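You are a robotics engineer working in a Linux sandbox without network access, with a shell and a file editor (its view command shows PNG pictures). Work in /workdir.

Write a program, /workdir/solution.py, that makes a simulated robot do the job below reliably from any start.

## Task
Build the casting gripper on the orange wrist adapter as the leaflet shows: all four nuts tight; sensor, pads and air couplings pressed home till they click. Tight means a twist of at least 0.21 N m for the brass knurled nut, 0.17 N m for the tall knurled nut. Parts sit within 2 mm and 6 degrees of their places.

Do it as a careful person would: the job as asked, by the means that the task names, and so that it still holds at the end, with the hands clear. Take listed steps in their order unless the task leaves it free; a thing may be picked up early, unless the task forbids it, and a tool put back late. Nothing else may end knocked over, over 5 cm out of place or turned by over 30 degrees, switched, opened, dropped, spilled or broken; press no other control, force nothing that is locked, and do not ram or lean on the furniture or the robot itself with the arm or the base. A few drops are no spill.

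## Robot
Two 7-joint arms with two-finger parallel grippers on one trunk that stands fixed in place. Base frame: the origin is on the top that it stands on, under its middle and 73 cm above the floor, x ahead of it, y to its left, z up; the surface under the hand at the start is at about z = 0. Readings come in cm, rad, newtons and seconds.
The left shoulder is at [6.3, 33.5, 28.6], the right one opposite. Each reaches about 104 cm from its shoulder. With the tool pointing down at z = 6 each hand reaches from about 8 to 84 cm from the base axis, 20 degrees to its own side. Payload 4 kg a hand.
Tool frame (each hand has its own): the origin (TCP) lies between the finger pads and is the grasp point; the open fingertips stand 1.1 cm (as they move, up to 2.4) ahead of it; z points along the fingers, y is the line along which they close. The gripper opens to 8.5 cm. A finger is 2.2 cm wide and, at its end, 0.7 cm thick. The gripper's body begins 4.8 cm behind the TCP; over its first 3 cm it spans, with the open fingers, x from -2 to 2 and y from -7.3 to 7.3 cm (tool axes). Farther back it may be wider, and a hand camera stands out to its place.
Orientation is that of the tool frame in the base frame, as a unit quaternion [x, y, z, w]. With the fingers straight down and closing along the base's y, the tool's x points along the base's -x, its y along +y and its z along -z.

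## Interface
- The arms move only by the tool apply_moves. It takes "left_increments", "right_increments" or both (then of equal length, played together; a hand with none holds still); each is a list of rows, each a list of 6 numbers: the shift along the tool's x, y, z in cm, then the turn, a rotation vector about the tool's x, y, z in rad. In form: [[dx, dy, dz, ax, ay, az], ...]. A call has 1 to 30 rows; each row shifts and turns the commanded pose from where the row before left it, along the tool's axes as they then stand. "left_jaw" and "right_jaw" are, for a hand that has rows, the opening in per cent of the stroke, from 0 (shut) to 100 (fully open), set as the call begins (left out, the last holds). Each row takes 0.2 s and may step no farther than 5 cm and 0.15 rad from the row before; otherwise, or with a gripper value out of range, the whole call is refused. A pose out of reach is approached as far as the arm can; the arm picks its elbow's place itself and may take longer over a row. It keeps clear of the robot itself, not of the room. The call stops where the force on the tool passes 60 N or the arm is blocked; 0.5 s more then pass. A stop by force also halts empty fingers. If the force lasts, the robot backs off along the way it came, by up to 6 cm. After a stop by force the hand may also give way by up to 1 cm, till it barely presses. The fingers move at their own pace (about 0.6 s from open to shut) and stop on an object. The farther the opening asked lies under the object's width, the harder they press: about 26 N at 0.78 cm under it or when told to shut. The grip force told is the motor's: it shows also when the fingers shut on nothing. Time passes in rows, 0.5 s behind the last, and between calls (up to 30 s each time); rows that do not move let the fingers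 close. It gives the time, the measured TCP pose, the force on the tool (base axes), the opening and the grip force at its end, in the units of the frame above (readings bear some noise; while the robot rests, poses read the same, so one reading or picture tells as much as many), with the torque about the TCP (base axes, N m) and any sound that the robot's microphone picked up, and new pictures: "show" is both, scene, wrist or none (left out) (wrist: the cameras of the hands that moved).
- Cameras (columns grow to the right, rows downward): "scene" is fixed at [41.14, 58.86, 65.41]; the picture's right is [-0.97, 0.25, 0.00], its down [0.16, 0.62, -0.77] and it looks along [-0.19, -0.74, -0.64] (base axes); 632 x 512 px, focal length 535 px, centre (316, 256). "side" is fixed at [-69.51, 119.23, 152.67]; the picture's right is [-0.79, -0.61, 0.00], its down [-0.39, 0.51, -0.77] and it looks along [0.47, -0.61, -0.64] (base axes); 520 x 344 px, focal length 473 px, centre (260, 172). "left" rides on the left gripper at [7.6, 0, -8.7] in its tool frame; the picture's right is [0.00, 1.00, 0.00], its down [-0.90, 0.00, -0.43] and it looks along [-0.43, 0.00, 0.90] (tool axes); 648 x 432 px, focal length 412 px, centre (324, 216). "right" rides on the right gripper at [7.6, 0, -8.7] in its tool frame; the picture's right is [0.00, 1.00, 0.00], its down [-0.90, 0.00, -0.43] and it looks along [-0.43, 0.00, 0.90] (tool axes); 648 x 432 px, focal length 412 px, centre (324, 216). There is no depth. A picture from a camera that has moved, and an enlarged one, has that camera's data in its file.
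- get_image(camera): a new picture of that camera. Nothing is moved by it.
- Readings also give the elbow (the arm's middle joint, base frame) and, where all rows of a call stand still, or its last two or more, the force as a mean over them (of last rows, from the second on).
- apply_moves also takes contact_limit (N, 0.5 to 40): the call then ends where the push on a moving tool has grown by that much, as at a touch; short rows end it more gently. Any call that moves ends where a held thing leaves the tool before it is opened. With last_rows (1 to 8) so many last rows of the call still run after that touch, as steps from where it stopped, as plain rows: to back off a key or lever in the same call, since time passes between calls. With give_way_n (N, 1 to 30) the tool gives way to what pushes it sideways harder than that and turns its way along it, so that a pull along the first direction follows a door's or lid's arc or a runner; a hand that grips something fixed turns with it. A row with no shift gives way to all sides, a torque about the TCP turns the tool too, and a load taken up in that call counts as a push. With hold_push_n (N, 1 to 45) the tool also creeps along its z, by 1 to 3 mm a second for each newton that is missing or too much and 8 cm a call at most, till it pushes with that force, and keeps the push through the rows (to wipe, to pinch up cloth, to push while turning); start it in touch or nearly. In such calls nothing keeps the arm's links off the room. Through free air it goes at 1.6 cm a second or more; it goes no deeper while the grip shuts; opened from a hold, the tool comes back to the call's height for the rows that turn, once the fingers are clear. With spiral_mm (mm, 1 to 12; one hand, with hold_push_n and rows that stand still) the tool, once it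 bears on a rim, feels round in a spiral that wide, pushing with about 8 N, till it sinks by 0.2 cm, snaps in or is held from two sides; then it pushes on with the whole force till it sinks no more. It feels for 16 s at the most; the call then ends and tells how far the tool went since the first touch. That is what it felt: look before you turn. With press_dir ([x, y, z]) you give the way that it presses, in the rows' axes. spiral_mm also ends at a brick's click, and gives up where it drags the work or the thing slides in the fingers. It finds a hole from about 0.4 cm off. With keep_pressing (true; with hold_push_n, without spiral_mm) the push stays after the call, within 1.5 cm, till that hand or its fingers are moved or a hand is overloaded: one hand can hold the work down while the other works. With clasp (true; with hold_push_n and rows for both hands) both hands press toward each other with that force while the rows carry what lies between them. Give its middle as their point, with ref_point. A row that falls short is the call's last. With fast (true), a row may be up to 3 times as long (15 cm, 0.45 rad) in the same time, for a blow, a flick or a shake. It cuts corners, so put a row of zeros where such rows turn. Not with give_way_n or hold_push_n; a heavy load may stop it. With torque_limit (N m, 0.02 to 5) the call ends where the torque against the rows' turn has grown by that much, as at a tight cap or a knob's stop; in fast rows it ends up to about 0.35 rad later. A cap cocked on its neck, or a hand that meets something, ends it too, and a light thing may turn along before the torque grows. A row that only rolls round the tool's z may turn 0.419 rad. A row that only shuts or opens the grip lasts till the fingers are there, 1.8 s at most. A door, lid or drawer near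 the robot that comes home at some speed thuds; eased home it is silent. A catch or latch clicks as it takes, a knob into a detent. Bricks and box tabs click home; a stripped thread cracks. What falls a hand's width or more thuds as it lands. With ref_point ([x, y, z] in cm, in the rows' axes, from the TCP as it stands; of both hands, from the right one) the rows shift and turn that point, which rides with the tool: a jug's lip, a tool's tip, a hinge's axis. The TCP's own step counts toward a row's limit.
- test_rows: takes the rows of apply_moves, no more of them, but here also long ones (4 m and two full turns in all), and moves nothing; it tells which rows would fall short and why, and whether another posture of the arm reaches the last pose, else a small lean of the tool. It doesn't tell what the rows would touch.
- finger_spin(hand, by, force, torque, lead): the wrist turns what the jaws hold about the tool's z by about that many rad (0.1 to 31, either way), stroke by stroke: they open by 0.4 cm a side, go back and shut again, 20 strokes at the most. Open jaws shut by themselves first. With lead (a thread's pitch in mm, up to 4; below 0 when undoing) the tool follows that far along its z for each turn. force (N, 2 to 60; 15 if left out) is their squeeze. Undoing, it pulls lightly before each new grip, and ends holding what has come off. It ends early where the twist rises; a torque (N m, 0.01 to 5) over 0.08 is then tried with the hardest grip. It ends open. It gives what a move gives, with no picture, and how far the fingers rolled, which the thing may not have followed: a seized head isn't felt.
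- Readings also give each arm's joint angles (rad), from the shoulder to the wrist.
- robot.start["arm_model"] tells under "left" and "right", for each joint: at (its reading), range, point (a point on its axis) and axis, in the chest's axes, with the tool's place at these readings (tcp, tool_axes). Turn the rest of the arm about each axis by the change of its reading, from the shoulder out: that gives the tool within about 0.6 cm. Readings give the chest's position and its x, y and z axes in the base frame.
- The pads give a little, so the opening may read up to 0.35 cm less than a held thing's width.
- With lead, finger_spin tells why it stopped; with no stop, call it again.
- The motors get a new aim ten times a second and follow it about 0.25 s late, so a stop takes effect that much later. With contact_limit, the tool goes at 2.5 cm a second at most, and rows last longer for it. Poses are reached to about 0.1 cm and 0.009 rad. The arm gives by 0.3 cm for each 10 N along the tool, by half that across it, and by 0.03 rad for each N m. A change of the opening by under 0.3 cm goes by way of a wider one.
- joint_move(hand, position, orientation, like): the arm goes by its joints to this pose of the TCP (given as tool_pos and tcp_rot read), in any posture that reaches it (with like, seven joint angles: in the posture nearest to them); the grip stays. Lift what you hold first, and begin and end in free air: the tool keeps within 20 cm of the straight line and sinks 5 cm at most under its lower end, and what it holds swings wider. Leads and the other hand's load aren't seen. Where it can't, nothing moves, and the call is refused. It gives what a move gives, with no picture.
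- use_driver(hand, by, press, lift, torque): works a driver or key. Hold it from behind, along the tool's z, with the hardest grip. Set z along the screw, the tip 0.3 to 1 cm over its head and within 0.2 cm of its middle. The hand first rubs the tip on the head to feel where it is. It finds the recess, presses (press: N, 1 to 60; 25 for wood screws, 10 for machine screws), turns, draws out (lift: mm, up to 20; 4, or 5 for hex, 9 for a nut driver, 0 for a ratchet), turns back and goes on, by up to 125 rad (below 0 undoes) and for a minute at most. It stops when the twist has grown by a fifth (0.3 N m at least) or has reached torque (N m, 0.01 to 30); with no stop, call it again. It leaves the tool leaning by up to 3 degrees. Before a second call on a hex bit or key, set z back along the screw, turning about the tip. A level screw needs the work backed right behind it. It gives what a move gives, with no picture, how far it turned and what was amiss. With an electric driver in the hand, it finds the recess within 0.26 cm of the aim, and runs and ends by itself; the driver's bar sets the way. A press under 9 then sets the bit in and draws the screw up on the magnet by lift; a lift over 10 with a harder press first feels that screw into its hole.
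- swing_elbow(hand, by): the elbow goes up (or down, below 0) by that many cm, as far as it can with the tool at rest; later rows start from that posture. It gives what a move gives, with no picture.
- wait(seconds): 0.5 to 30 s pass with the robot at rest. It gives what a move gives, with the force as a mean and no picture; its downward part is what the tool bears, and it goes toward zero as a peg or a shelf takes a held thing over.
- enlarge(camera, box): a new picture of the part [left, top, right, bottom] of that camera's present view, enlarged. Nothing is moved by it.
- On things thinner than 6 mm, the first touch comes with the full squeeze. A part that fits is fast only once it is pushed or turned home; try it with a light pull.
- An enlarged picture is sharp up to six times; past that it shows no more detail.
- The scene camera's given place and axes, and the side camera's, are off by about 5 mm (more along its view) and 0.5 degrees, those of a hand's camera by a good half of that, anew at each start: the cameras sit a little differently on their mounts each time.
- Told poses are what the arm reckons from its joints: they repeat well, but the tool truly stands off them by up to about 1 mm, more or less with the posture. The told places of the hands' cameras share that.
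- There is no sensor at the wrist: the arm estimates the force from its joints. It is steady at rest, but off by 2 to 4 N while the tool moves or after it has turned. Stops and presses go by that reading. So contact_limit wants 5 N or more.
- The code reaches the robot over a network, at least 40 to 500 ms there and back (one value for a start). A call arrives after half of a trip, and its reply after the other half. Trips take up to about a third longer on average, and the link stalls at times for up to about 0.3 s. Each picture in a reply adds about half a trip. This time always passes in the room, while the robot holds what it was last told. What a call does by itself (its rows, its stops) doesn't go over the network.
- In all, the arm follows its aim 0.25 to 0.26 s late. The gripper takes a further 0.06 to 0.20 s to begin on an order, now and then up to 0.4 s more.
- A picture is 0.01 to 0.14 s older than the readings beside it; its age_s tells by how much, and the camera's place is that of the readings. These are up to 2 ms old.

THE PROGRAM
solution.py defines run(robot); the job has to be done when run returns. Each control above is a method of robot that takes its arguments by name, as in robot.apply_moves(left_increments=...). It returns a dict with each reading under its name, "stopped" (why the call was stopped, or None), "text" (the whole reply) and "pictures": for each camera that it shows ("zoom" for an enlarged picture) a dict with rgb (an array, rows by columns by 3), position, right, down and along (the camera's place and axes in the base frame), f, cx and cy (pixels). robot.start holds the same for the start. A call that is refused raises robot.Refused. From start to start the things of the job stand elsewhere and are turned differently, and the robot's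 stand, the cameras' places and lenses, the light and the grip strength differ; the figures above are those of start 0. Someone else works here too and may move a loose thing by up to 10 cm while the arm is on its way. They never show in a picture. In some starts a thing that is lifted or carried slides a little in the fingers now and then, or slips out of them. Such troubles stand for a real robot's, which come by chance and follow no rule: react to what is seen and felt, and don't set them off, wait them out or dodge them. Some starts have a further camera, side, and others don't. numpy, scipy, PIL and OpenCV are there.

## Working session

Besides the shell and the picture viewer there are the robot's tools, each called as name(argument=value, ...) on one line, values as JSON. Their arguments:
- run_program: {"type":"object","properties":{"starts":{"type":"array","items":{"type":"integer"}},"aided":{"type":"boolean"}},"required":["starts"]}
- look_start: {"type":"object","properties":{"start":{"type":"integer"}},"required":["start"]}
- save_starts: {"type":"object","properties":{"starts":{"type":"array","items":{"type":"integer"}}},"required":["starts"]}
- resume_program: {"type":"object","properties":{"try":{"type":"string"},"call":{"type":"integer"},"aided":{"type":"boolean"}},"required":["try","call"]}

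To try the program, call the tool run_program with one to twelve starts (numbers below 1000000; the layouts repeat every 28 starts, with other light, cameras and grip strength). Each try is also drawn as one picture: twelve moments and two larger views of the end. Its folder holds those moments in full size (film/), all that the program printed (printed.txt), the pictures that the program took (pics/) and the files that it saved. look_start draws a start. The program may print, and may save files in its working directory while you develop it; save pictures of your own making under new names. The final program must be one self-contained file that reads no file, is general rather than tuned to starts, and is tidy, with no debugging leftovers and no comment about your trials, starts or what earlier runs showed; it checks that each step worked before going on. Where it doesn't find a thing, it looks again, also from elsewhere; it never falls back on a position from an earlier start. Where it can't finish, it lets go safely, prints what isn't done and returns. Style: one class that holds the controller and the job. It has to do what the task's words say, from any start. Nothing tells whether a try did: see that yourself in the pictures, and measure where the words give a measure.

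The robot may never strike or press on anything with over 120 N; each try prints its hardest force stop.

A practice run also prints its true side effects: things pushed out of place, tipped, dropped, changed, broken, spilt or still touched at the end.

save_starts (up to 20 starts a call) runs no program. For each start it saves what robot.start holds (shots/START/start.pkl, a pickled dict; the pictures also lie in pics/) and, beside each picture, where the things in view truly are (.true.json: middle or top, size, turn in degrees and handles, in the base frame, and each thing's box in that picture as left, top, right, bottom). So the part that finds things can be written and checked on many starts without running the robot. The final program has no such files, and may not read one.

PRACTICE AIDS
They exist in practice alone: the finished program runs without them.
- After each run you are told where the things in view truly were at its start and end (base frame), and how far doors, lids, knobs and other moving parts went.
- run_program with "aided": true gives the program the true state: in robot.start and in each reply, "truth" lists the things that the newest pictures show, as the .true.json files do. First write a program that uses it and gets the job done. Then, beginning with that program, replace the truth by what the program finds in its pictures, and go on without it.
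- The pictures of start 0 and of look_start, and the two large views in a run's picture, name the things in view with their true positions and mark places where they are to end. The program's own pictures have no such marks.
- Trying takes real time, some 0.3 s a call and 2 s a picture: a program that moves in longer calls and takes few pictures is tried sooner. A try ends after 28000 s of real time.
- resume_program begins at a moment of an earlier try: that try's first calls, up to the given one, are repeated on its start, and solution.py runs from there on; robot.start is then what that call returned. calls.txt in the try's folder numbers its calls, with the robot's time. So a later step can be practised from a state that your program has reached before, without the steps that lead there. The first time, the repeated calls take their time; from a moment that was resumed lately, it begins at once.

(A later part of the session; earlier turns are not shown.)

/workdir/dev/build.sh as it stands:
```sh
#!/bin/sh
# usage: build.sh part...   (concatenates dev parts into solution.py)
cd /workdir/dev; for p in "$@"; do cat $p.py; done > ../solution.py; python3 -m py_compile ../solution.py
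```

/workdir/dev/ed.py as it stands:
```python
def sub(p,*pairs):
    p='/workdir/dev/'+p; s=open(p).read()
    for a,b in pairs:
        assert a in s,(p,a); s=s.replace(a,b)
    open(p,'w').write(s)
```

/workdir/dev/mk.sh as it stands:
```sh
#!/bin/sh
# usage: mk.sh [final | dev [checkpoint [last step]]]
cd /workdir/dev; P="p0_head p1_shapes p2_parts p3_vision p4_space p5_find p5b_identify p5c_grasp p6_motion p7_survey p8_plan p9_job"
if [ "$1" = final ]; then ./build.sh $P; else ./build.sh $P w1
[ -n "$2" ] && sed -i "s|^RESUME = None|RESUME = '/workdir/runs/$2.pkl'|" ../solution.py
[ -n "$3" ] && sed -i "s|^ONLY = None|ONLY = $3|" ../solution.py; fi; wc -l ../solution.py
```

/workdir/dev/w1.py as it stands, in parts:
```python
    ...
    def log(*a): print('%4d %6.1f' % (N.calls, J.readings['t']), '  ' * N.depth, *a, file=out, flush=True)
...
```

```bash
cd /workdir; sed -n '/advance step0/,/advance step3/p' runs/013_start26/log.txt | sed 's/  */ /g' | cut -c1-230 | head -130
```

```text
 90 175.3 > advance step0:ring
 90 175.3 > plan_for step0:ring
 90 175.3 < plan_for plan(right ring@[13.57 22.53 0.63] T0 s30.5 c23 g0.63 tool [13.85 22.53 3.1 ]/[173.1 -0. ] open 3.9 place None) cpu 0
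 90 175.3 > take plan(right ring@[13.57 22.53 0.63] T0 s30.5 c23 g0.63 tool [13.85 22.53 3.1 ]/[173.1 -0. ] open 3.9 place None)
 90 175.3 > make_way left [..]
 91 179.3 play l 14 None at [25.02 38.8 38.98] err [-0.1 -0.1 0.39] [ 2 -2 5] F [ 0 0 -2] Tz -0.24 w 2.88 q [ 0.1 -0.3 0.3 1.8 0.1 1.6 -0.2] 
 92 182.3 play r 12 3.88 at [14.83 22.48 10.72] err [ 0.08 -0.05 0.12] [ 4 -6 -8] F [-1 -2 2] Tz 0.09 w 3.91 q [ 1.5 0.8 0.3 1.3 -0.3 1.1 -1.1] 
 93 182.3 look r v034 cam-tcp [-0.07 0. 0.01]
 93 182.3 moved [0.02,0.00] ring@[13.58 22.51 0.63] T0 s11.7 est-true [0.08 0.01 0.03] tilt 0.0 true 0 yaw -0.0 true -1.0
 94 183.6 play r 1 None at [14.83 22.47 10.76] err [ 0.06 -0.04 0.16] [ 6 -4 -4] F [-2 -1 1] Tz 0.04 w 3.91 q [ 1.5 0.8 0.3 1.3 -0.3 1.1 -1.1] 
 95 188.0 play r 2 None {'contact_limit': '9'} at [13.88 22.59 3.26] err [0.02 0.08 0.16] [ 8 -4 -4] F [ 0 0 -2] Tz -0.06 w 3.91 q [ 1.5 0.9 0.2 1.4 -0.4 0.9 -1.1] 
 96 189.3 play r 1 0 at [13.84 22.61 3.25] err [-0.02 0.1 0.15] [ 6 -4 -2] F [ 0 -1 -1] Tz -0.11 w 2.47 q [ 1.5 0.9 0.2 1.4 -0.4 0.9 -1.1] 
 97 192.9 play r 9 None {'contact_limit': '20'} at [13.95 22.55 10.78] err [0.09 0.04 0.18] [ 6 -4 -2] F [-1 -1 1] Tz 0.02 w 2.47 q [ 1.5 0.8 0.2 1.3 -0.3 1.1 -1.2] 
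 97 192.9 > insert right step0:ring
 97 192.9 > make_way left [..]
 98 194.0 play l 1 None at [25.06 38.79 38.95] err [-0.06 -0.11 0.36] [2 2 1] F [-2 -2 -2] Tz -0.19 w 2.88 q [ 0.1 -0.3 0.3 1.8 0.1 1.6 -0.2] 
 99 196.6 play r 10 None at [30.97 7.25 13.05] err [0.02 0.02 0.11] [7 2 1] F [0 2 1] Tz 0.2 w 2.47 q [ 1. 0.6 -0. 1.6 0. 1. 0.3] 
 100 196.6 look r v035 cam-tcp [ 0.07 -0.04 0.01]
 100 196.6 in hand change [-0.02 0.01 0.01] [-0.13 -0.28 0.02] agree [16.3 26.6] est-true [ 0.07 -0.05 0.03] tilt 0.1 true 0 yaw 75.0 true 74.0
 100 196.6 seat motion [0.01 0.01 0.01] [0. 0. 1.]
 100 196.6 > enter right . [30.9 7. 4.61]/[ 0. 75.]
 101 198.0 play r 2 None at [31.03 7.3 9.53] err [0.06 0.04 0.07] [ 0 -2 -4] F [0 0 2] Tz 0.15 w 2.47 q [ 1. 0.7 -0. 1.6 0. 1. 0.2] 
 102 198.9 play r 1 None at [31.03 7.3 8.91] err [0.06 0.04 0.05] [ 0 -2 -4] F [-1 1 3] Tz 0.19 w 2.47 q [ 1. 0.7 -0. 1.6 0. 0.9 0.2] 
 103 199.7 play r 1 None at [30.96 7.24 8.9 ] err [0.05 0.02 0.09] [ 1 -4 -7] F [-1 0 2] Tz 0.19 w 2.47 q [ 1. 0.7 -0. 1.6 0. 0.9 0.2] 
 103 199.7 off [-0.01 -0.02 1.04]
 104 202.1 play r 7 None {'contact_limit': '6'} at [30.95 7.24 7.86] err [0.04 0.02 0. ] [ 1 -4 -7] F [0 0 0] Tz 0.14 w 2.47 q [ 1. 0.7 -0. 1.6 0. 0.9 0.2] stopped in row 7 (right hand): the force on the tool changed by as much as
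 104 202.1 off [-0.02 -0.02 0. ]
 104 202.1 < enter True cpu 0
 104 202.1 < insert [30.9 7. 4.61]/[ 0. 75.] cpu 0
 105 203.2 play r 1 3.28 at [30.95 7.24 7.85] err [ 0.04 0.02 -0.01] [-2 -3 1] F [ 0 0 -1] Tz 0.15 w 3.29 q [ 1. 0.7 -0. 1.6 0. 0.9 0.3] 
 106 204.8 play r 4 None at [31.16 8.04 15.43] err [-0. 0.02 0.07] [ 1 -4 4] F [ 3 0 -1] Tz -0.12 w 3.29 q [ 1. 0.6 -0. 1.5 0. 1.1 0.3] 
 107 204.8 look r v036 cam-tcp [ 0.04 -0.03 -0. ]
 107 204.8 seat motion [0.02 0.01 0.02] [ 1. -1. 0.]
 107 204.8 seen-seat [ 0.01 -0.01 0.05] [0.05,0.00] shown 0.49 est-true [ 0.1 -0.02 0.07] tilt 0.0 true 0 yaw 75.0 true 74.0
 107 204.8 > advance step1:body
 107 204.8 > plan_for step1:body
 107 204.8 < plan_for plan(right body@[16.63 5.95 3.2 ] T0 s116.6 c4 g0.42 tool [16.63 5.95 3.38]/[180. 92.1] open 5.8 place None) cpu 0
 107 204.8 > take plan(right body@[16.63 5.95 3.2 ] T0 s116.6 c4 g0.42 tool [16.63 5.95 3.38]/[180. 92.1] open 5.8 place None)
 108 206.9 play r 4 5.80 at [16.64 5.96 10.91] err [0. 0.01 0.04] [ 7 -4 -2] F [ 2 0 -2] Tz -0.07 w 5.81 q [ 1.2 0.5 -0.1 1.9 0.1 0.7 0.2] 
 109 206.9 look r v037 cam-tcp [-0.01 0.03 0.02]
 109 206.9 moved [0.01,0.00] body@[16.63 5.95 3.2 ] T0 s58.8 est-true [0.03 0.05 0. ] tilt 0.0 true 0 yaw -177.9 true -88.0
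 110 208.2 play r 1 None at [16.67 5.98 10.91] err [0.04 0.03 0.04] [ 6 0 -3] F [ 2 0 -2] Tz -0.09 w 5.81 q [ 1.2 0.5 -0.1 1.9 0.1 0.7 0.2] 
 111 211.9 play r 2 None {'contact_limit': '9'} at [16.61 5.97 3.34] err [-0.02 0.02 -0.03] [ 6 0 -3] F [2 0 1] Tz -0.01 w 5.76 q [ 1.2 0.7 -0.1 2. 0.1 0.5 0.2] 
 112 213.6 play r 1 0 at [16.61 5.98 3.37] err [-0.02 0.03 -0. ] [ 7 -1 -3] F [1 0 0] Tz 0.04 w 4.39 q [ 1.2 0.7 -0.1 2. 0.1 0.5 0.2] 
 113 217.3 play r 9 None {'contact_limit': '20'} at [16.67 5.97 10.89] err [0.04 0.02 0.02] [ 6 0 -3] F [-2 1 -6] Tz -0.09 w 4.39 q [ 1.2 0.5 -0.1 1.9 0.1 0.7 0.2] 
 113 217.3 > insert right step1:body
 114 218.8 play r 4 None at [30.92 7.01 15.07] err [ 0.04 -0. -0.05] [ 3 -1 -1] F [ 0 1 -6] Tz 0.03 w 4.39 q [ 0.9 0.5 -0.1 1.7 0.1 0.9 0.5] 
 115 218.8 look r v038 cam-tcp [ 0.01 -0.07 0.02]
 115 218.8 in hand change [-0.01 0. 0. ] [ 0.5 -0.66 -0.08] agree [34.7 51.9] est-true [0.14 0. 0.02] tilt 0.7 true 0 yaw 179.9 true -90.0
 115 218.8 seat motion [-0. 0. -0.02] [-0. 0. 1.]
 115 218.8 > enter right . [30.89 6.99 5.18]/[ 0. 180.]
 116 220.3 play r 2 None at [30.88 7.05 11.55] err [-0.01 0.02 -0.05] [ 0 2 -1] F [ 1 0 -5] Tz 0.02 w 4.39 q [ 0.9 0.6 -0.1 1.7 0.1 0.8 0.5] 
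 117 221.1 play r 1 None at [30.87 7.03 11.04] err [-0.02 -0. 0.04] [ 3 -1 -1] F [ 1 -1 -3] Tz 0.08 w 4.39 q [ 0.9 0.6 -0.1 1.7 0.1 0.8 0.5] 
 117 221.1 off [-0.01 0.01 2.49]
 118 225.1 play r 15 None {'contact_limit': '6'} at [30.93 7.1 8.58] err [ 0.04 0.07 -0.01] [-3 2 -1] F [ 0 0 -8] Tz -0.07 w 4.39 q [ 0.9 0.6 -0.1 1.7 0.1 0.7 0.5] stopped in row 15 (right hand): the force on the tool changed by a
 118 225.1 off [0.04 0.06 0.03]
 118 225.1 < enter True cpu 0
 118 225.1 < insert [30.89 6.99 5.18]/[ 0. 180.] cpu 0
 119 226.3 play r 1 5.20 at [30.93 7.11 8.58] err [ 0.04 0.08 -0.01] [ 4 -6 -1] F [-1 1 -4] Tz -0.11 w 5.28 q [ 0.9 0.6 -0.1 1.8 0.1 0.7 0.5] 
 120 227.8 play r 4 None at [30.88 6.91 16.17] err [0.06 0.02 0.08] [ 6 -7 -1] F [ 0 2 -2] Tz -0.12 w 5.28 q [ 0.9 0.5 -0.1 1.7 0.1 0.9 0.5] 
 121 227.8 look r v039 cam-tcp [ 0.02 -0.03 -0.03]
 121 227.8 seat motion [-0. 0. -0.03] [0. 1. 0.]
 121 227.8 seen-seat [ 0.04 0.01 -0.07] [0.09,0.00] shown 0.53 est-true [ 0.13 -0.1 -0.07] tilt 0.1 true 0 yaw 179.9 true -90.0
 121 227.8 > advance step2:brass nut
 121 227.8 > plan_for step2:brass nut
 121 227.8 < plan_for plan(right brass nut@[ 44.08 -22.73 1. ] T0 s12.0 c4 g0.67 tool [ 44.08 -22.73 3.2 ]/[180. 30.] open 4.1 place None) cpu 0
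 121 227.8 > take plan(right brass nut@[ 44.08 -22.73 1. ] T0 s12.0 c4 g0.67 tool [ 44.08 -22.73 3.2 ]/[180. 30.] open 4.1 place None)
 122 230.9 play r 8 4.14 at [ 44.02 -22.64 10.55] err [-0.06 0.09 -0.15] [ 7 -2 -6] F [-1 2 -3] Tz -0.11 w 4.15 q [ 0.4 0.5 0.2 2. -0.1 0.7 0.4] 
 123 230.9 look r v040 cam-tcp [ 0.01 -0.03 0.02]
 123 230.9 moved [0.03,0.00] brass nut@[ 44.1 -22.71 1. ] T0 s7.7 est-true [ 0.1 -0.01 0. ] tilt 0.0 true 0 yaw -0.0 true -147.0
 124 232.1 play r 1 None at [ 44.03 -22.67 10.56] err [-0.07 0.04 -0.14] [ 3 -3 -4] F [-1 2 -3] Tz -0.1 w 4.15 q [ 0.4 0.5 0.2 2. -0.1 0.7 0.4] 
 125 235.7 play r 2 None {'contact_limit': '9'} at [ 44.1 -22.64 3.1 ] err [-0. 0.07 -0.1 ] [ 3 -3 -4] F [ 0 -1 2] Tz 0.03 w 4.15 q [ 0.3 0.6 0.1 2. -0.2 0.5 0.4] 
 126 237.0 play r 1 0 at [ 44.11 -22.64 3.06] err [ 0.01 0.07 -0.14] [ 3 -3 -4] F [-1 -1 2] Tz 0.01 w 2.81 q [ 0.3 0.6 0.1 2. -0.2 0.5 0.4] 
 127 240.6 play r 9 None {'contact_limit': '20'} at [ 44.09 -22.65 10.61] err [-0.01 0.06 -0.09] [ 3 -3 -4] F [-1 1 -2] Tz -0.07 w 2.81 q [ 0.4 0.5 0.2 2. -0.1 0.7 0.4] 
 127 240.6 > insert right step2:brass nut
 128 244.7 play r 13 None at [31.01 18.8 14.83] err [ 0.11 -0.03 0.02] [ 6 1 -2] F [ 1 2 -3] Tz 0.05 w 2.81 q [ 1.1 0.8 -0.1 1.3 0.1 1.1 0.4] 
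 129 244.7 look r v041 cam-tcp [0.02 0.01 0. ]
 129 244.7 in hand change [0.03 0.01 0.02] [ 0.53 1.92 -0. ] agree [ 9. 13.] est-true [ 0.14 0. -0.04] tilt 2.1 true 1 yaw 59.8 true -87.0
 129 244.7 seat motion [ 0.02 0.02 -0.01] [-0. 2. 2.]
 129 244.7 > enter right . [30.92 18.8 5.87]/[ 0.1 60.1]
 130 246.9 play r 2 None at [30.95 18.97 11.34] err [0.06 0.08 0.03] [ 4 -1 -7] F [ 0 0 -2] Tz 0.07 w 2.81 q [ 1.1 0.8 -0.1 1.3 0.1 1.1 0.4] 
 131 247.8 play r 1 None at [30.96 18.95 10.72] err [0.07 0.06 0.01] [ 4 -1 -4] F [ 1 0 -2] Tz 0.08 w 2.81 q [ 1.1 0.8 -0.1 1.3 0.1 1.1 0.4] 
 132 248.6 play r 1 None at [30.86 18.87 10.77] err [0.04 0.05 0.06] [ 8 -2 1] F [ 1 0 -2] Tz 0.01 w 2.81 q [ 1.1 0.8 -0.1 1.3 0.1 1.1 0.4] 
 132 248.6 off [-0.03 -0. 1.83]
 133 251.1 play r 8 None {'contact_limit': '6'} at [30.88 18.89 9.58] err [ 0.06 0.07 -0.01] [ 8 -2 -2] F [ 0 1 -1] Tz 0.15 w 2.81 q [ 1.1 0.8 -0.1 1.3 0.1 1. 0.4] stopped in row 8 (right hand): the force on the tool changed by as
 133 251.1 off [-0.01 0.02 0.64]
 133 251.1 < enter True cpu 0
 133 251.1 < insert [30.92 18.8 5.87]/[ 0.1 60.1] cpu 0
 133 251.1 > screw_home right step2:brass nut [30.92 18.8 5.87]/[ 0.1 60.1]
 134 252.4 play r 1 3.44 at [30.89 18.9 9.58] err [ 0.07 0.08 -0.01] [ 4 2 -2] F [ 0 1 -1] Tz 0.02 w 3.41 q [ 1.1 0.8 -0.1 1.3 0.1 1.1 0.4] 
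 135 253.3 play r 1 None at [30.95 18.87 9.29] err [0.04 0.05 0.07] [ 3 -6 1] F [1 1 0] Tz 0.07 w 3.41 q [ 1.1 0.8 -0.1 1.3 0.1 1. 0.4] 
 135 253.3 > roll_room right [30.91 18.82 9.21]/[180. 90.3] 3.44
 135 253.3 < roll_room [-10,16] cpu 0
 136 258.5 play r 19 2.19 {'torque_limit': '0.35'} at [30.84 18.74 9.13] err [-0.07 -0.08 0.01] [ 1 -2 -8] F [-4 -4 1] Tz 0.0 w 2.76 q [ 1.7 1.2 1.4 1.3 -1.2 1.5 -2.7] 
 137 266.0 play r 29 3.44 at [31.02 18.89 9.18] err [ 0.11 0.07 -0.04] [9 0 0] F [5 1 1] Tz -0.21 w 3.48 q [ 0.8 1. -0.8 1.3 0.7 1.1 2.4] 
 138 274.1 play r 29 2.19 {'torque_limit': '0.35'} at [30.79 18.66 9.11] err [-0.12 -0.16 -0.01] [ 3 4 -8] F [-10 -9 1] Tz 0.11 w 2.57 q [ 1.7 1.2 1.4 1.4 -1.2 1.5 -2.7] 
 139 281.4 play r 29 3.44 at [31.08 18.85 9.27] err [0.17 0.03 0.05] [6 1 4] F [1 0 0] Tz 0.01 w 3.43 q [ 0.8 1. -0.7 1.3 0.6 1.1 2.4] 
 140 289.7 play r 29 2.19 {'torque_limit': '0.35'} at [30.98 18.88 9.07] err [ 0.07 0.06 -0.05] [ 4 0 -5] F [-4 -4 0] Tz 0.12 w 2.59 q [ 1.7 1.2 1.4 1.3 -1.2 1.5 -2.7] 
 141 296.6 play r 29 3.44 at [31. 18.84 9.26] err [0.09 0.02 0.04] [4 2 4] F [0 0 0] Tz -0.09 w 3.43 q [ 0.8 1. -0.7 1.3 0.7 1.1 2.4] 
 142 308.0 play r 29 2.19 {'torque_limit': '0.35'} at [30.96 18.88 9.08] err [ 0.05 0.06 -0.04] [ 7 -1 1] F [-4 -1 -2] Tz 0.15 w 2.59 q [ 1.7 1.2 1.4 1.3 -1.2 1.5 -2.7] 
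 143 314.9 play r 29 3.44 at [30.95 18.89 9.21] err [ 0.04 0.07 -0.01] [ 7 -1 7] F [ 0 -1 0] Tz 0.01 w 3.43 q [ 0.8 1. -0.8 1.3 0.7 1.1 2.4] 
 144 323.3 play r 29 2.19 {'torque_limit': '0.35'} at [30.84 18.82 9.02] err [0. 0. 0.] [0 0 0] F [-7 -2 -1] Tz 0.24 w 2.59 q [ 1.3 0.9 0.4 1.3 -0.4 1. -1.4] stopped in row 23 (right hand): the torque grew by the amount asked; cp 
 145 386.9 spin the twist at the wrist rose to the torque asked for 11.188 7 [ 1.07 0.84 -0.09 1.31 0.06 1. -0.4 ] [30.86 18.73 8.89] w 4.01
 146 388.4 play r 4 None at [30.93 18.76 16.47] err [-0.02 0.02 0.08] [4 0 0] F [-7 -2 0] Tz 0.16 w 4.01 q [ 1.1 0.8 -0.1 1.2 0.1 1.2 -0.4] 
 147 388.4 look r v042 cam-tcp [-0. 0. -0.01]
 147 388.4 seat motion [ 0.01 -0.02 0.01] [1. 1. 0.]
 147 388.4 seen-seat [ 0. 0.02 -0. ] [0.02,0.00] shown 0.50 est-true [ 0.1 0. -0.02] tilt 0.0 true 0 yaw 60.0 true -114.0
 147 388.4 > advance step3:brass nut
```

```bash
cd /workdir; cat > dev/lg.sh <<'E'
#!/bin/sh
# lg.sh run from to [full]: compact log between call numbers
awk -v a=$2 -v b=$3 '$1>=a && $1<=b' /workdir/runs/$1/log.txt | sed -E 's/  +/ /g; s/\[ /[/g; s/ \]/]/g; s/stopped in row ([0-9]+) \([a-z]+ hand\):/STOP\1/; s/the force on the tool changed.*/contact/; s/ None / /; s/cam-tcp.*//; s/cpu 0$//; s/.contact_limit.: /cl/; s/.torque_limit.: /tl/' | if [ -z "$4" ]; then grep -v -E "> (plan_for|take|insert|enter|roll_room|make_way) |< (enter|insert|roll_room)|seat motion" | sed -E 's/ err \[[^]]*\] \[[^]]*\]//; s/ q \[[^]]*\]//; s/ Tz [-0-9.]*//' | grep -v -E "^ ?[0-9]+ [0-9.]+ play [lr] [0-9]+ ([0-9.]+ )?at .* w [0-9.]+ *$"; else cat; fi | cut -c1-210
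E
chmod +x dev/lg.sh; dev/lg.sh 013_start26 160 262; grep -h "60 N\|overload\|passe" runs/013_*/log.txt | cut -c1-260
```

```text
 160 412.5 off [-0.03 0.04 1.81]
 161 414.9 play r 8 {cl'6'} at [30.89 -4.73 9.61] F [1 -1 0] w 2.81 STOP8 contact
 161 414.9 off [-0.09 -0.04 0.5]
 161 414.9 > screw_home right step3:brass nut [30.94 -4.82 5.87]/[0.2 164.9]
 164 422.4 play r 20 2.19 {tl'0.35'} at [30.91 -4.79 9.16] F [3 0 3] w 2.76 
 166 436.5 play r 29 2.19 {tl'0.35'} at [30.91 -4.78 9.14] F [-2 -1 0] w 2.76 
 168 454.1 play r 29 2.19 {tl'0.35'} at [30.84 -4.81 9.1] F [-5 -2 0] w 2.57 
 170 470.0 play r 29 2.19 {tl'0.35'} at [30.94 -4.77 9.14] F [-2 0 -1] w 2.59 
 172 487.1 play r 29 2.19 {tl'0.35'} at [30.87 -4.8 9.12] F [0 -1 0] w 2.59 
 174 501.0 play r 29 2.19 {tl'0.35'} at [30.93 -4.78 9.09] F [-3 1 -1] w 2.59 
 176 511.8 play r 14 2.19 {tl'0.35'} at [30.87 -4.82 9.16] F [-7 -4 3] w 2.59 
 178 525.3 spin the twist at the wrist rose to the torque asked for 0.192 2 [0.87 0.48 0.03 2.05 -0.03 0.61 -0.26] [30.89 -4.82 9.25] w 3.91
 180 526.9 look r v045 
 180 526.9 seen-seat [0. 0.01 0.] [0.01,0.00] shown 0.56 est-true [0.08 -0.01 -0.02] tilt 0.1 true 0 yaw 165.0 true -36.0
 180 526.9 > advance step4:sensor
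 180 526.9 < plan_for plan(left sensor@[43.92 44.97 1.4] T0 s7.6 c10 g0.69 tool [43.92 44.97 3.7]/[180. 4.7] open 2.9 place None) 
 182 529.9 look l v046 
 182 529.9 moved [0.20,0.00] sensor@[43.72 44.94 1.4] T0 s6.4 est-true [0.02 0.04 0.] tilt 0.0 true 0 yaw -175.3 true 11.0
 184 534.7 play l 2 {cl'9'} at [43.56 44.95 3.98] F [-1 -1 0] w 2.88 
 186 539.6 play l 9 {cl'20'} at [43.59 44.9 11.54] F [0 0 -2] w 1.49 
 189 546.1 look l v047 
 189 546.1 in hand change [-0.12 -0.03 0.12] [0.04 -0.48 -0.] agree [4.6 9.2] est-true [0.1 -0.17 -0.18] tilt 0.7 true 0 yaw -90.1 true 96.0
 192 549.5 off [-0.04 -0.04 1.4]
 193 551.5 play l 7 {cl'6'} at [30.91 6.74 11.8] F [1 1 0] w 1.49 
 193 551.5 off [-0.04 -0.1 0.05]
 193 551.5 > press_home left step4:sensor [30.91 6.91 7.57]/[0.1 -90.]
 194 553.6 play l 8 {cl'22'} at [30.94 6.74 11.64] F [-1 -2 -1] w 1.49 STOP7 contact
 199 561.5 HEARD snap
 199 561.5 play l 16 {cl'28'} at [31. 6.8 12.8] F [0 -2 1] w 0.0 STOP13 contact
 201 563.0 look l v048 
 201 563.0 seen-seat [0. 0.01 0.22] [0.23,0.00] shown 0.33 est-true [-0.01 0.1 0.22] tilt 0.1 true 0 yaw -90.0 true 97.0
 201 563.0 > advance step5:finger
 201 563.0 < plan_for plan(left finger@[40.88 -6.02 2.21] T0 s11.1 c10 g0.67 tool [42.18 -6.02 3.57]/[180. 0.] open 3.8 place None) 
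 203 566.5 look l v049 
 203 566.5 moved [0.13,0.01] finger@[40.9 -6.12 2.28] T1 s8.7 est-true [0.1 -0.02 0.08] tilt 0.8 true 0 yaw 179.7 true 180.0
 205 571.4 play l 2 {cl'9'} at [42.18 -6.04 3.52] F [0 2 3] w 3.79 
 207 576.3 play l 9 {cl'20'} at [42.17 -6.11 11.16] F [-1 0 -4] w 2.4 
 209 579.4 look l v050 
 209 579.4 in hand change [-0. -0.02 0.02] [0.3 0.52 -0.01] agree [11.6 21.9] est-true [0.08 0.03 0.08] tilt 0.9 true 1 yaw -90.0 true -90.0
 211 581.8 off [-0. -0.02 2.59]
 212 585.5 play l 15 {cl'6'} at [30.92 3.52 12.94] F [-1 -2 -1] w 2.4 STOP15 contact
 212 585.5 off [-0.03 -0.07 0.09]
 215 588.1 look l v051 
 215 588.1 seen-seat [0. -0. 0.27] [0.27,0.01] shown 0.37 est-true [-0.01 0.1 0.29] tilt 0.3 true 0 yaw -90.0 true -90.0
 215 588.1 ! advance the finger is not in its place
 215 588.1 > recover
 215 588.1 > advance step5:finger
 215 588.1 < plan_for plan(left finger@[25.5 -29.77 2.2] T0 s34.4 c16 g0.29 tool [24.91 -29.4 2.67]/[180. 147.5] open 3.8 place None) 
 219 599.9 look l v052 
 219 599.9 moved [0.04,0.00] finger@[25.48 -29.81 2.2] T0 s11.8 est-true [0.08 -0.01 0.] tilt 0.0 true 0 yaw -32.4 true -32.0
 221 604.8 play l 2 {cl'9'} at [24.93 -29.38 2.58] F [1 -1 2] w 3.79 
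 223 609.6 play l 9 {cl'20'} at [24.91 -29.46 10.12] F [-1 0 -4] w 2.4 
 227 619.7 look l v053 
 227 619.7 in hand change [-0.05 -0.02 -0.02] [-0.08 -0.37 -0.32] agree [9.2 19.] est-true [0.07 -0.05 0.02] tilt 0.4 true 0 yaw -89.7 true -90.0
 232 624.6 off [0.12 -0.35 3.1]
 233 625.9 play l 18 {cl'6'} at [31.12 2.73 15.12] F [0 0 2] w 2.4 STOP3 contact
 233 625.9 off [0.15 -0.33 3.16]
 233 625.9 > feel_for_seat left
 234 642.8 play l 3 {'hold_push_n': '12', 'spiral_mm': '3', 'press_dir': '[-0.05,0.01,1.00]'} at [31.15 2.61 15.13] F [2 5 6] w 2.4 
 235 644.2 < feel_for_seat False 
 238 646.1 look l v054 
 238 646.1 in hand change [-0.18 0.01 0.05] [0.23 -3.31 0.25] agree [4.9 20.2] est-true [0.12 0.71 0.1] tilt 3.5 true 31 yaw -90.1 true -91.0
 243 651.1 off [0.12 -0.36 2.96]
 244 652.4 play l 17 {cl'6'} at [30.99 2.87 15.1] F [-2 -1 3] w 2.4 STOP3 contact
 244 652.4 off [0.08 -0.35 3.01]
 244 652.4 > feel_for_seat left
 245 669.5 play l 3 {'hold_push_n': '12', 'spiral_mm': '3', 'press_dir': '[-0.11,0.00,0.99]'} at [30.9 2.22 15.07] F [-1 -5 8] w 2.4 
 246 670.7 < feel_for_seat False 
 249 672.6 look l v055 
 249 672.6 in hand change [-0.04 0.01 -0.01] [0.27 -0.09 0.11] agree [4. 20.5] est-true [0.09 0.68 -0.11] tilt 0.4 true 32 yaw -90.1 true -90.0
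 254 677.4 off [0.09 -0.26 2.99]
 255 678.7 play l 17 {cl'6'} at [30.96 2.97 15.12] F [-1 0 2] w 2.4 STOP3 contact
 255 678.7 off [0.04 -0.25 3.04]
 255 678.7 > feel_for_seat left
 256 695.8 play l 3 {'hold_push_n': '12', 'spiral_mm': '3', 'press_dir': '[-0.10,-0.00,1.00]'} at [30.99 2.17 14.66] F [-4 1 6] w 2.4 
 257 697.2 < feel_for_seat False 
 260 699.2 look l v056 
 260 699.2 in hand change [0.01 0.01 0.] [0.48 0.09 0.03] agree [4.6 20.3] est-true [0.04 0.64 -0.18] tilt 0.2 true 31 yaw -90.0 true -90.0
 338  924.8        play l 1 8.50  at [ 30.8  -33.53  13.29] err [0. 0. 0.] [0 0 0] F [ 2 -4 -8] Tz 0.03 w 8.6 q [ 1.   0.9 -0.4  1.3  0.8  0.6  2.4] stopped in row 1 (left hand): the force on the tool passed its limit at 60 N (the readings are from after the 
 659 1504.5        play r 1 None  at [31.    3.7  16.88] err [0. 0. 0.] [0 0 0] F [-3 -2  3] Tz -0.11 w 2.4 q [ 0.6  0.5 -0.5  1.7  0.3  1.   0.3] stopped in row 1 (right hand): the force on the tool passed its limit at 65 N (the readings are from after the
 671 1532.0        play r 1 None  at [31.05  4.24 17.  ] err [0. 0. 0.] [0 0 0] F [1 2 6] Tz -0.16 w 2.4 q [ 0.8  0.6 -0.4  1.6  0.4  1.2  0.2] stopped in row 1 (right hand): the force on the tool passed its limit at 65 N (the readings are from after the
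```

```bash
cd /workdir; n=$(grep -m1 "advance step0" runs/013_start11/log.txt | awk '{print $1}'); dev/lg.sh 013_start11 $n $((n+42)) full | cut -c1-190| tail -48; grep -h "in hand change" runs/013_*/log.txt | sed -E 's/  +/ /g; s/in hand change//' | awk '{print}' | cut -c1-150 | head -5; dev/lg.sh 013_start26 330 339 full
```

```text
 75 139.5 play l 1 3.28 at [30.85 7.06 7.57] err [0. 0.01 0.02] [0 0 0] F [0 1 0] Tz 0.02 w 3.31 q [0.7 0.5 -0.2 2.1 0.1 0.5 1.7] 
 76 140.9 play l 4 at [30.8 7. 15.11] err [-0.06 -0.05 0.06] [0 0 0] F [1 0 0] Tz 0.13 w 3.31 q [0.6 0.3 -0.2 2. 0.1 0.8 1.7] 
 77 140.9 look l v030 
 77 140.9 seat motion [0.02 -0.01 0.] [0. 2. 0.]
 77 140.9 seen-seat [-0. -0.01 0.01] [0.01,0.00] shown 0.50 est-true [0.04 0.05 0.03] tilt 0.1 true 0 yaw -150.1 true -153.0
 77 140.9 > advance step1:body
 77 140.9 > plan_for step1:body
 77 140.9 < plan_for plan(right body@[17.06 2.42 3.2] T0 s108.1 c8 g0.67 tool [16.81 -0.07 3.38]/[180. 84.2] open 5.8 place None) 
 77 140.9 > take plan(right body@[17.06 2.42 3.2] T0 s108.1 c8 g0.67 tool [16.81 -0.07 3.38]/[180. 84.2] open 5.8 place None)
 77 140.9 > make_way left [..]
 78 144.5 play l 11 at [35.88 33.04 31.57] err [-0.12 0.04 -0.] [-4 -2 3] F [6 -2 1] Tz -0.02 w 3.31 q [0.2 -0. 0.2 1.9 -0. 1.3 1.2] 
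 79 149.2 play r 20 5.80 at [16.88 -0.1 10.82] err [0.06 -0.03 -0.05] [-5 -7 2] F [1 -4 -1] Tz 0.17 w 5.81 q [1.3 0.4 0.1 2.1 -0.1 0.6 0.3] 
 80 149.2 look r v031 
 80 149.2 moved [0.01,0.00] body@[17.05 2.42 3.21] T0 s58.0 est-true [0.05 0.12 0.01] tilt 0.0 true 0 yaw 174.2 true 84.0
 81 150.6 play r 1 at [16.95 -0.1 10.89] err [0.15 -0.03 0.02] [0 -6 -2] F [1 -4 -2] Tz 0.16 w 5.81 q [1.3 0.4 0.1 2.1 -0.1 0.6 0.3] 
 82 154.3 play r 2 {cl'9'} at [17.02 -0.12 3.29] err [0.22 -0.05 -0.08] [-2 -4 -2] F [0 0 0] Tz 0.06 w 5.81 q [1.3 0.6 0.1 2.2 -0.1 0.4 0.3] 
 83 155.9 play r 1 0 at [16.93 -0.11 3.33] err [0.13 -0.04 -0.04] [-3 -3 3] F [-1 0 1] Tz 0.05 w 4.39 q [1.3 0.6 0.1 2.2 -0.1 0.4 0.3] 
 84 159.6 play r 9 {cl'20'} at [16.93 -0.15 10.82] err [0.13 -0.08 -0.05] [-6 -3 1] F [-1 0 -6] Tz -0.08 w 4.39 q [1.3 0.4 0.1 2.1 -0.1 0.6 0.3] 
 84 159.6 > insert right step1:body
 85 161.2 play r 4 at [31. 4.45 15.09] err [0.16 -0.08 0.02] [3 -3 -2] F [-1 0 -6] Tz -0.07 w 4.39 q [1.1 0.5 0.1 1.7 -0.1 0.9 0.7] 
 86 161.2 look r v032 
 86 161.2 in hand change [-0.03 -0.04 0.04] [0.68 -1.45 0.15] agree [35.6 50.2] est-true [-0.04 0.01 0.05] tilt 1.4 true 1 yaw 179.8 true 90.0
 86 161.2 seat motion [-0.02 -0.01 -0.01] [0. 0. 0.]
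 86 161.2 > enter right . [30.82 7.05 5.19]/[0. 179.9]
 87 162.8 play r 2 at [30.99 4.55 11.52] err [0.13 -0. -0.03] [-5 -1 -5] F [-1 1 -6] Tz -0.16 w 4.39 q [1.1 0.5 0.1 1.8 -0.1 0.8 0.7] 
 88 163.7 play r 1 at [30.99 4.49 10.89] err [0.13 -0.06 -0.06] [-2 -7 -5] F [-1 1 -6] Tz 0.0 w 4.39 q [1.1 0.6 0.1 1.8 -0.1 0.7 0.7] 
 89 164.6 play r 1 at [30.92 4.56 11.04] err [0.18 -0.05 0.03] [-1 -5 1] F [-1 0 -6] Tz -0.1 w 4.39 q [1. 0.6 0.1 1.8 -0.1 0.8 0.7] 
 90 165.4 play r 1 at [30.78 4.55 10.89] err [0.09 -0.06 -0.03] [-7 -4 -1] F [-2 1 -6] Tz -0.08 w 4.39 q [1.1 0.6 0.1 1.8 -0.1 0.8 0.7] 
 91 166.3 play r 1 at [30.91 4.54 10.97] err [0.14 -0.07 -0.] [-3 -2 -5] F [-2 1 -6] Tz -0.05 w 4.39 q [1. 0.6 0.1 1.8 -0.1 0.7 0.7] 
 91 166.3 off [0.05 0. 2.48]
 92 169.5 play r 15 {cl'6'} at [30.88 4.5 9.28] err [0.11 -0.11 0.] [-3 -2 -3] F [0 -1 -5] Tz 0.19 w 4.39 q [1. 0.6 0.1 1.8 -0.1 0.7 0.7] STOP12 contact
 92 169.5 off [0.01 -0.04 0.79]
 92 169.5 > feel_for_seat right
 93 186.8 play r 3 {'hold_push_n': '12', 'spiral_mm': '3', 'press_dir': '[-0.03,-0.01,1.00]'} at [30.85 4.38 9.] err [0.08 -0.23 -0.28] [61 27 14] F [9 -8 1] Tz -0.43 w 4.44 q [0.9 0.6 0. 1.
 94 188.2 play r 4 at [30.75 4.77 11.54] err [-0.02 0.16 -0.74] [64 27 14] F [6 4 -8] Tz -0.84 w 4.44 q [0.9 0.5 0. 1.8 -0.1 0.7 0.7] 
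 94 188.2 < feel_for_seat False 
 94 188.2 < enter False 
 95 189.7 play r 4 at [30.54 4.71 14.57] err [-0.21 -0.06 -0.54] [-6 5 5] F [6 5 -17] Tz -0.6 w 4.49 q [0.9 0.5 0. 1.8 -0.1 0.8 0.7] 
 96 190.6 play r 1 at [30.64 4.62 14.71] err [-0.24 0.06 -0.35] [-2 5 13] F [4 4 -12] Tz -0.52 w 4.39 q [1. 0.5 0. 1.8 -0. 0.9 0.6] 
 97 191.5 play r 1 at [30.72 4.65 14.96] err [-0.16 0.09 -0.1] [0 6 10] F [2 7 -17] Tz -0.32 w 4.39 q [1. 0.5 0. 1.8 -0. 0.9 0.6] 
 98 191.5 look r v033 
 98 191.5 in hand change [-0.05 -0. -0.01] [-0.18 0.49 -0.08] agree [6.1 49.7] est-true [-0.06 -0.9 2.77] tilt 0.6 true 13 yaw -179.3 true 90.0
 98 191.5 seat motion [-0.03 0.02 -0.01] [0. 0. -0.]
 98 191.5 > enter right . [30.81 7.08 5.19]/[0. 179.9]
 99 193.1 play r 2 at [30.84 4.04 12.11] err [-0.01 -0.59 0.55] [-13 7 7] F [2 -8 -2] Tz -0.12 w 4.39 q [1. 0.5 0. 1.8 -0. 0.8 0.6] 
 100 193.9 play r 1 at [30.91 3.97 11.83] err [0.06 -0.66 0.87] [-10 7 10] F [1 -11 6] Tz -0.04 w 4.39 q [1. 0.5 0. 1.8 -0. 0.8 0.6] 
 101 194.8 play r 1 at [30.87 4.73 11.26] err [0.06 -0.57 1.17] [-15 6 11] F [0 -12 10] Tz 0.08 w 4.39 q [1. 0.6 0. 1.8 -0. 0.8 0.6] 
 102 195.7 play r 1 at [30.85 4.85 11.04] err [0.06 -0.35 1.25] [-8 4 11] F [1 -10 13] Tz 0.23 w 4.39 q [1. 0.6 0. 1.8 -0. 0.8 0.6] 
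 69 128.8  [ 0. -0.04 -0.02] [-0.16 -0.1 -0. ] agree [18.8 27.9] est-true [ 0.1 0.08 -0.01] tilt 0.4 true 0 yaw -149.8 true -153.0
 86 161.2  [-0.03 -0.04 0.04] [ 0.68 -1.45 0.15] agree [35.6 50.2] est-true [-0.04 0.01 0.05] tilt 1.4 true 1 yaw 179.8 true 90.0
 98 191.5  [-0.05 -0. -0.01] [-0.18 0.49 -0.08] agree [ 6.1 49.7] est-true [-0.06 -0.9 2.77] tilt 0.6 true 13 yaw -179.3 true 90.0
 109 219.4  [-0.15 -0. 1.21] [ 0.2 -2.81 0.37] agree [41.8 60.3] est-true [0.01 0.09 0.04] tilt 2.4 true 2 yaw 179.6 true 90.0
 111 220.7  [-0. 0. 0.01] [-0.03 0.02 -0. ] agree [41.8 60.3] est-true [-0.01 0.08 0.01] tilt 0.4 true 2 yaw 179.8 true 90.0
 330 825.6 look l v079 
 331 829.5 play l 10 8.50 at [24.82 -1.83 13.23] err [0.06 -0.04 0.09] [0 -5 4] F [5 6 5] Tz 0.61 w 8.52 q [1.1 0.4 -0.3 2.3 1.3 0.5 1.1] 
 332 829.5 look l v080 
 332 829.5 > make_way left [..]
 333 837.0 play l 25 at [24.86 27.07 38.62] err [-0.26 -0. 0.03] [-3 -6 7] F [1 1 -1] Tz 0.06 w 8.52 q [0.6 -0.3 0.2 1.8 0.1 1.6 -0.1] 
 334 839.9 play r 10 8.50 at [28.66 -8.44 13.15] err [0.03 0.04 0.01] [-4 0 -1] F [-3 0 2] Tz -0.13 w 8.47 q [0.5 0.3 0.1 2.4 -1.2 0.5 -0.9] 
 335 839.9 look r v081 
 335 839.9 examined [28.63 -4.01 1.3] nothing
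 335 839.9 > make_way left [..]
 336 845.1 play l 9 at [24.35 56.39 31.56] err [-0.31 -0.1 -0.03] [-1 -7 9] F [1 1 0] Tz 0.21 w 8.52 q [0. -0.1 0.9 1.9 0. 1.3 -0.] 
 337 851.0 play r 25 8.50 at [25.29 17.22 13.91] err [0.15 0.02 -0.06] [-5 2 -2] F [-4 0 1] Tz 0.31 w 8.47 q [1.3 1.1 -0.1 0.7 0.2 1.8 0.3] 
 338 851.0 look r v082 
 338 851.0 > make_way left [..]
 339 855.2 play l 7 at [22.31 44.24 38.58] err [-0.21 -0.04 -0.01] [-1 -4 9] F [2 3 1] Tz 0.31 w 8.52 q [-0.2 -0.3 0.3 1.8 0.1 1.6 -1.4] 
```

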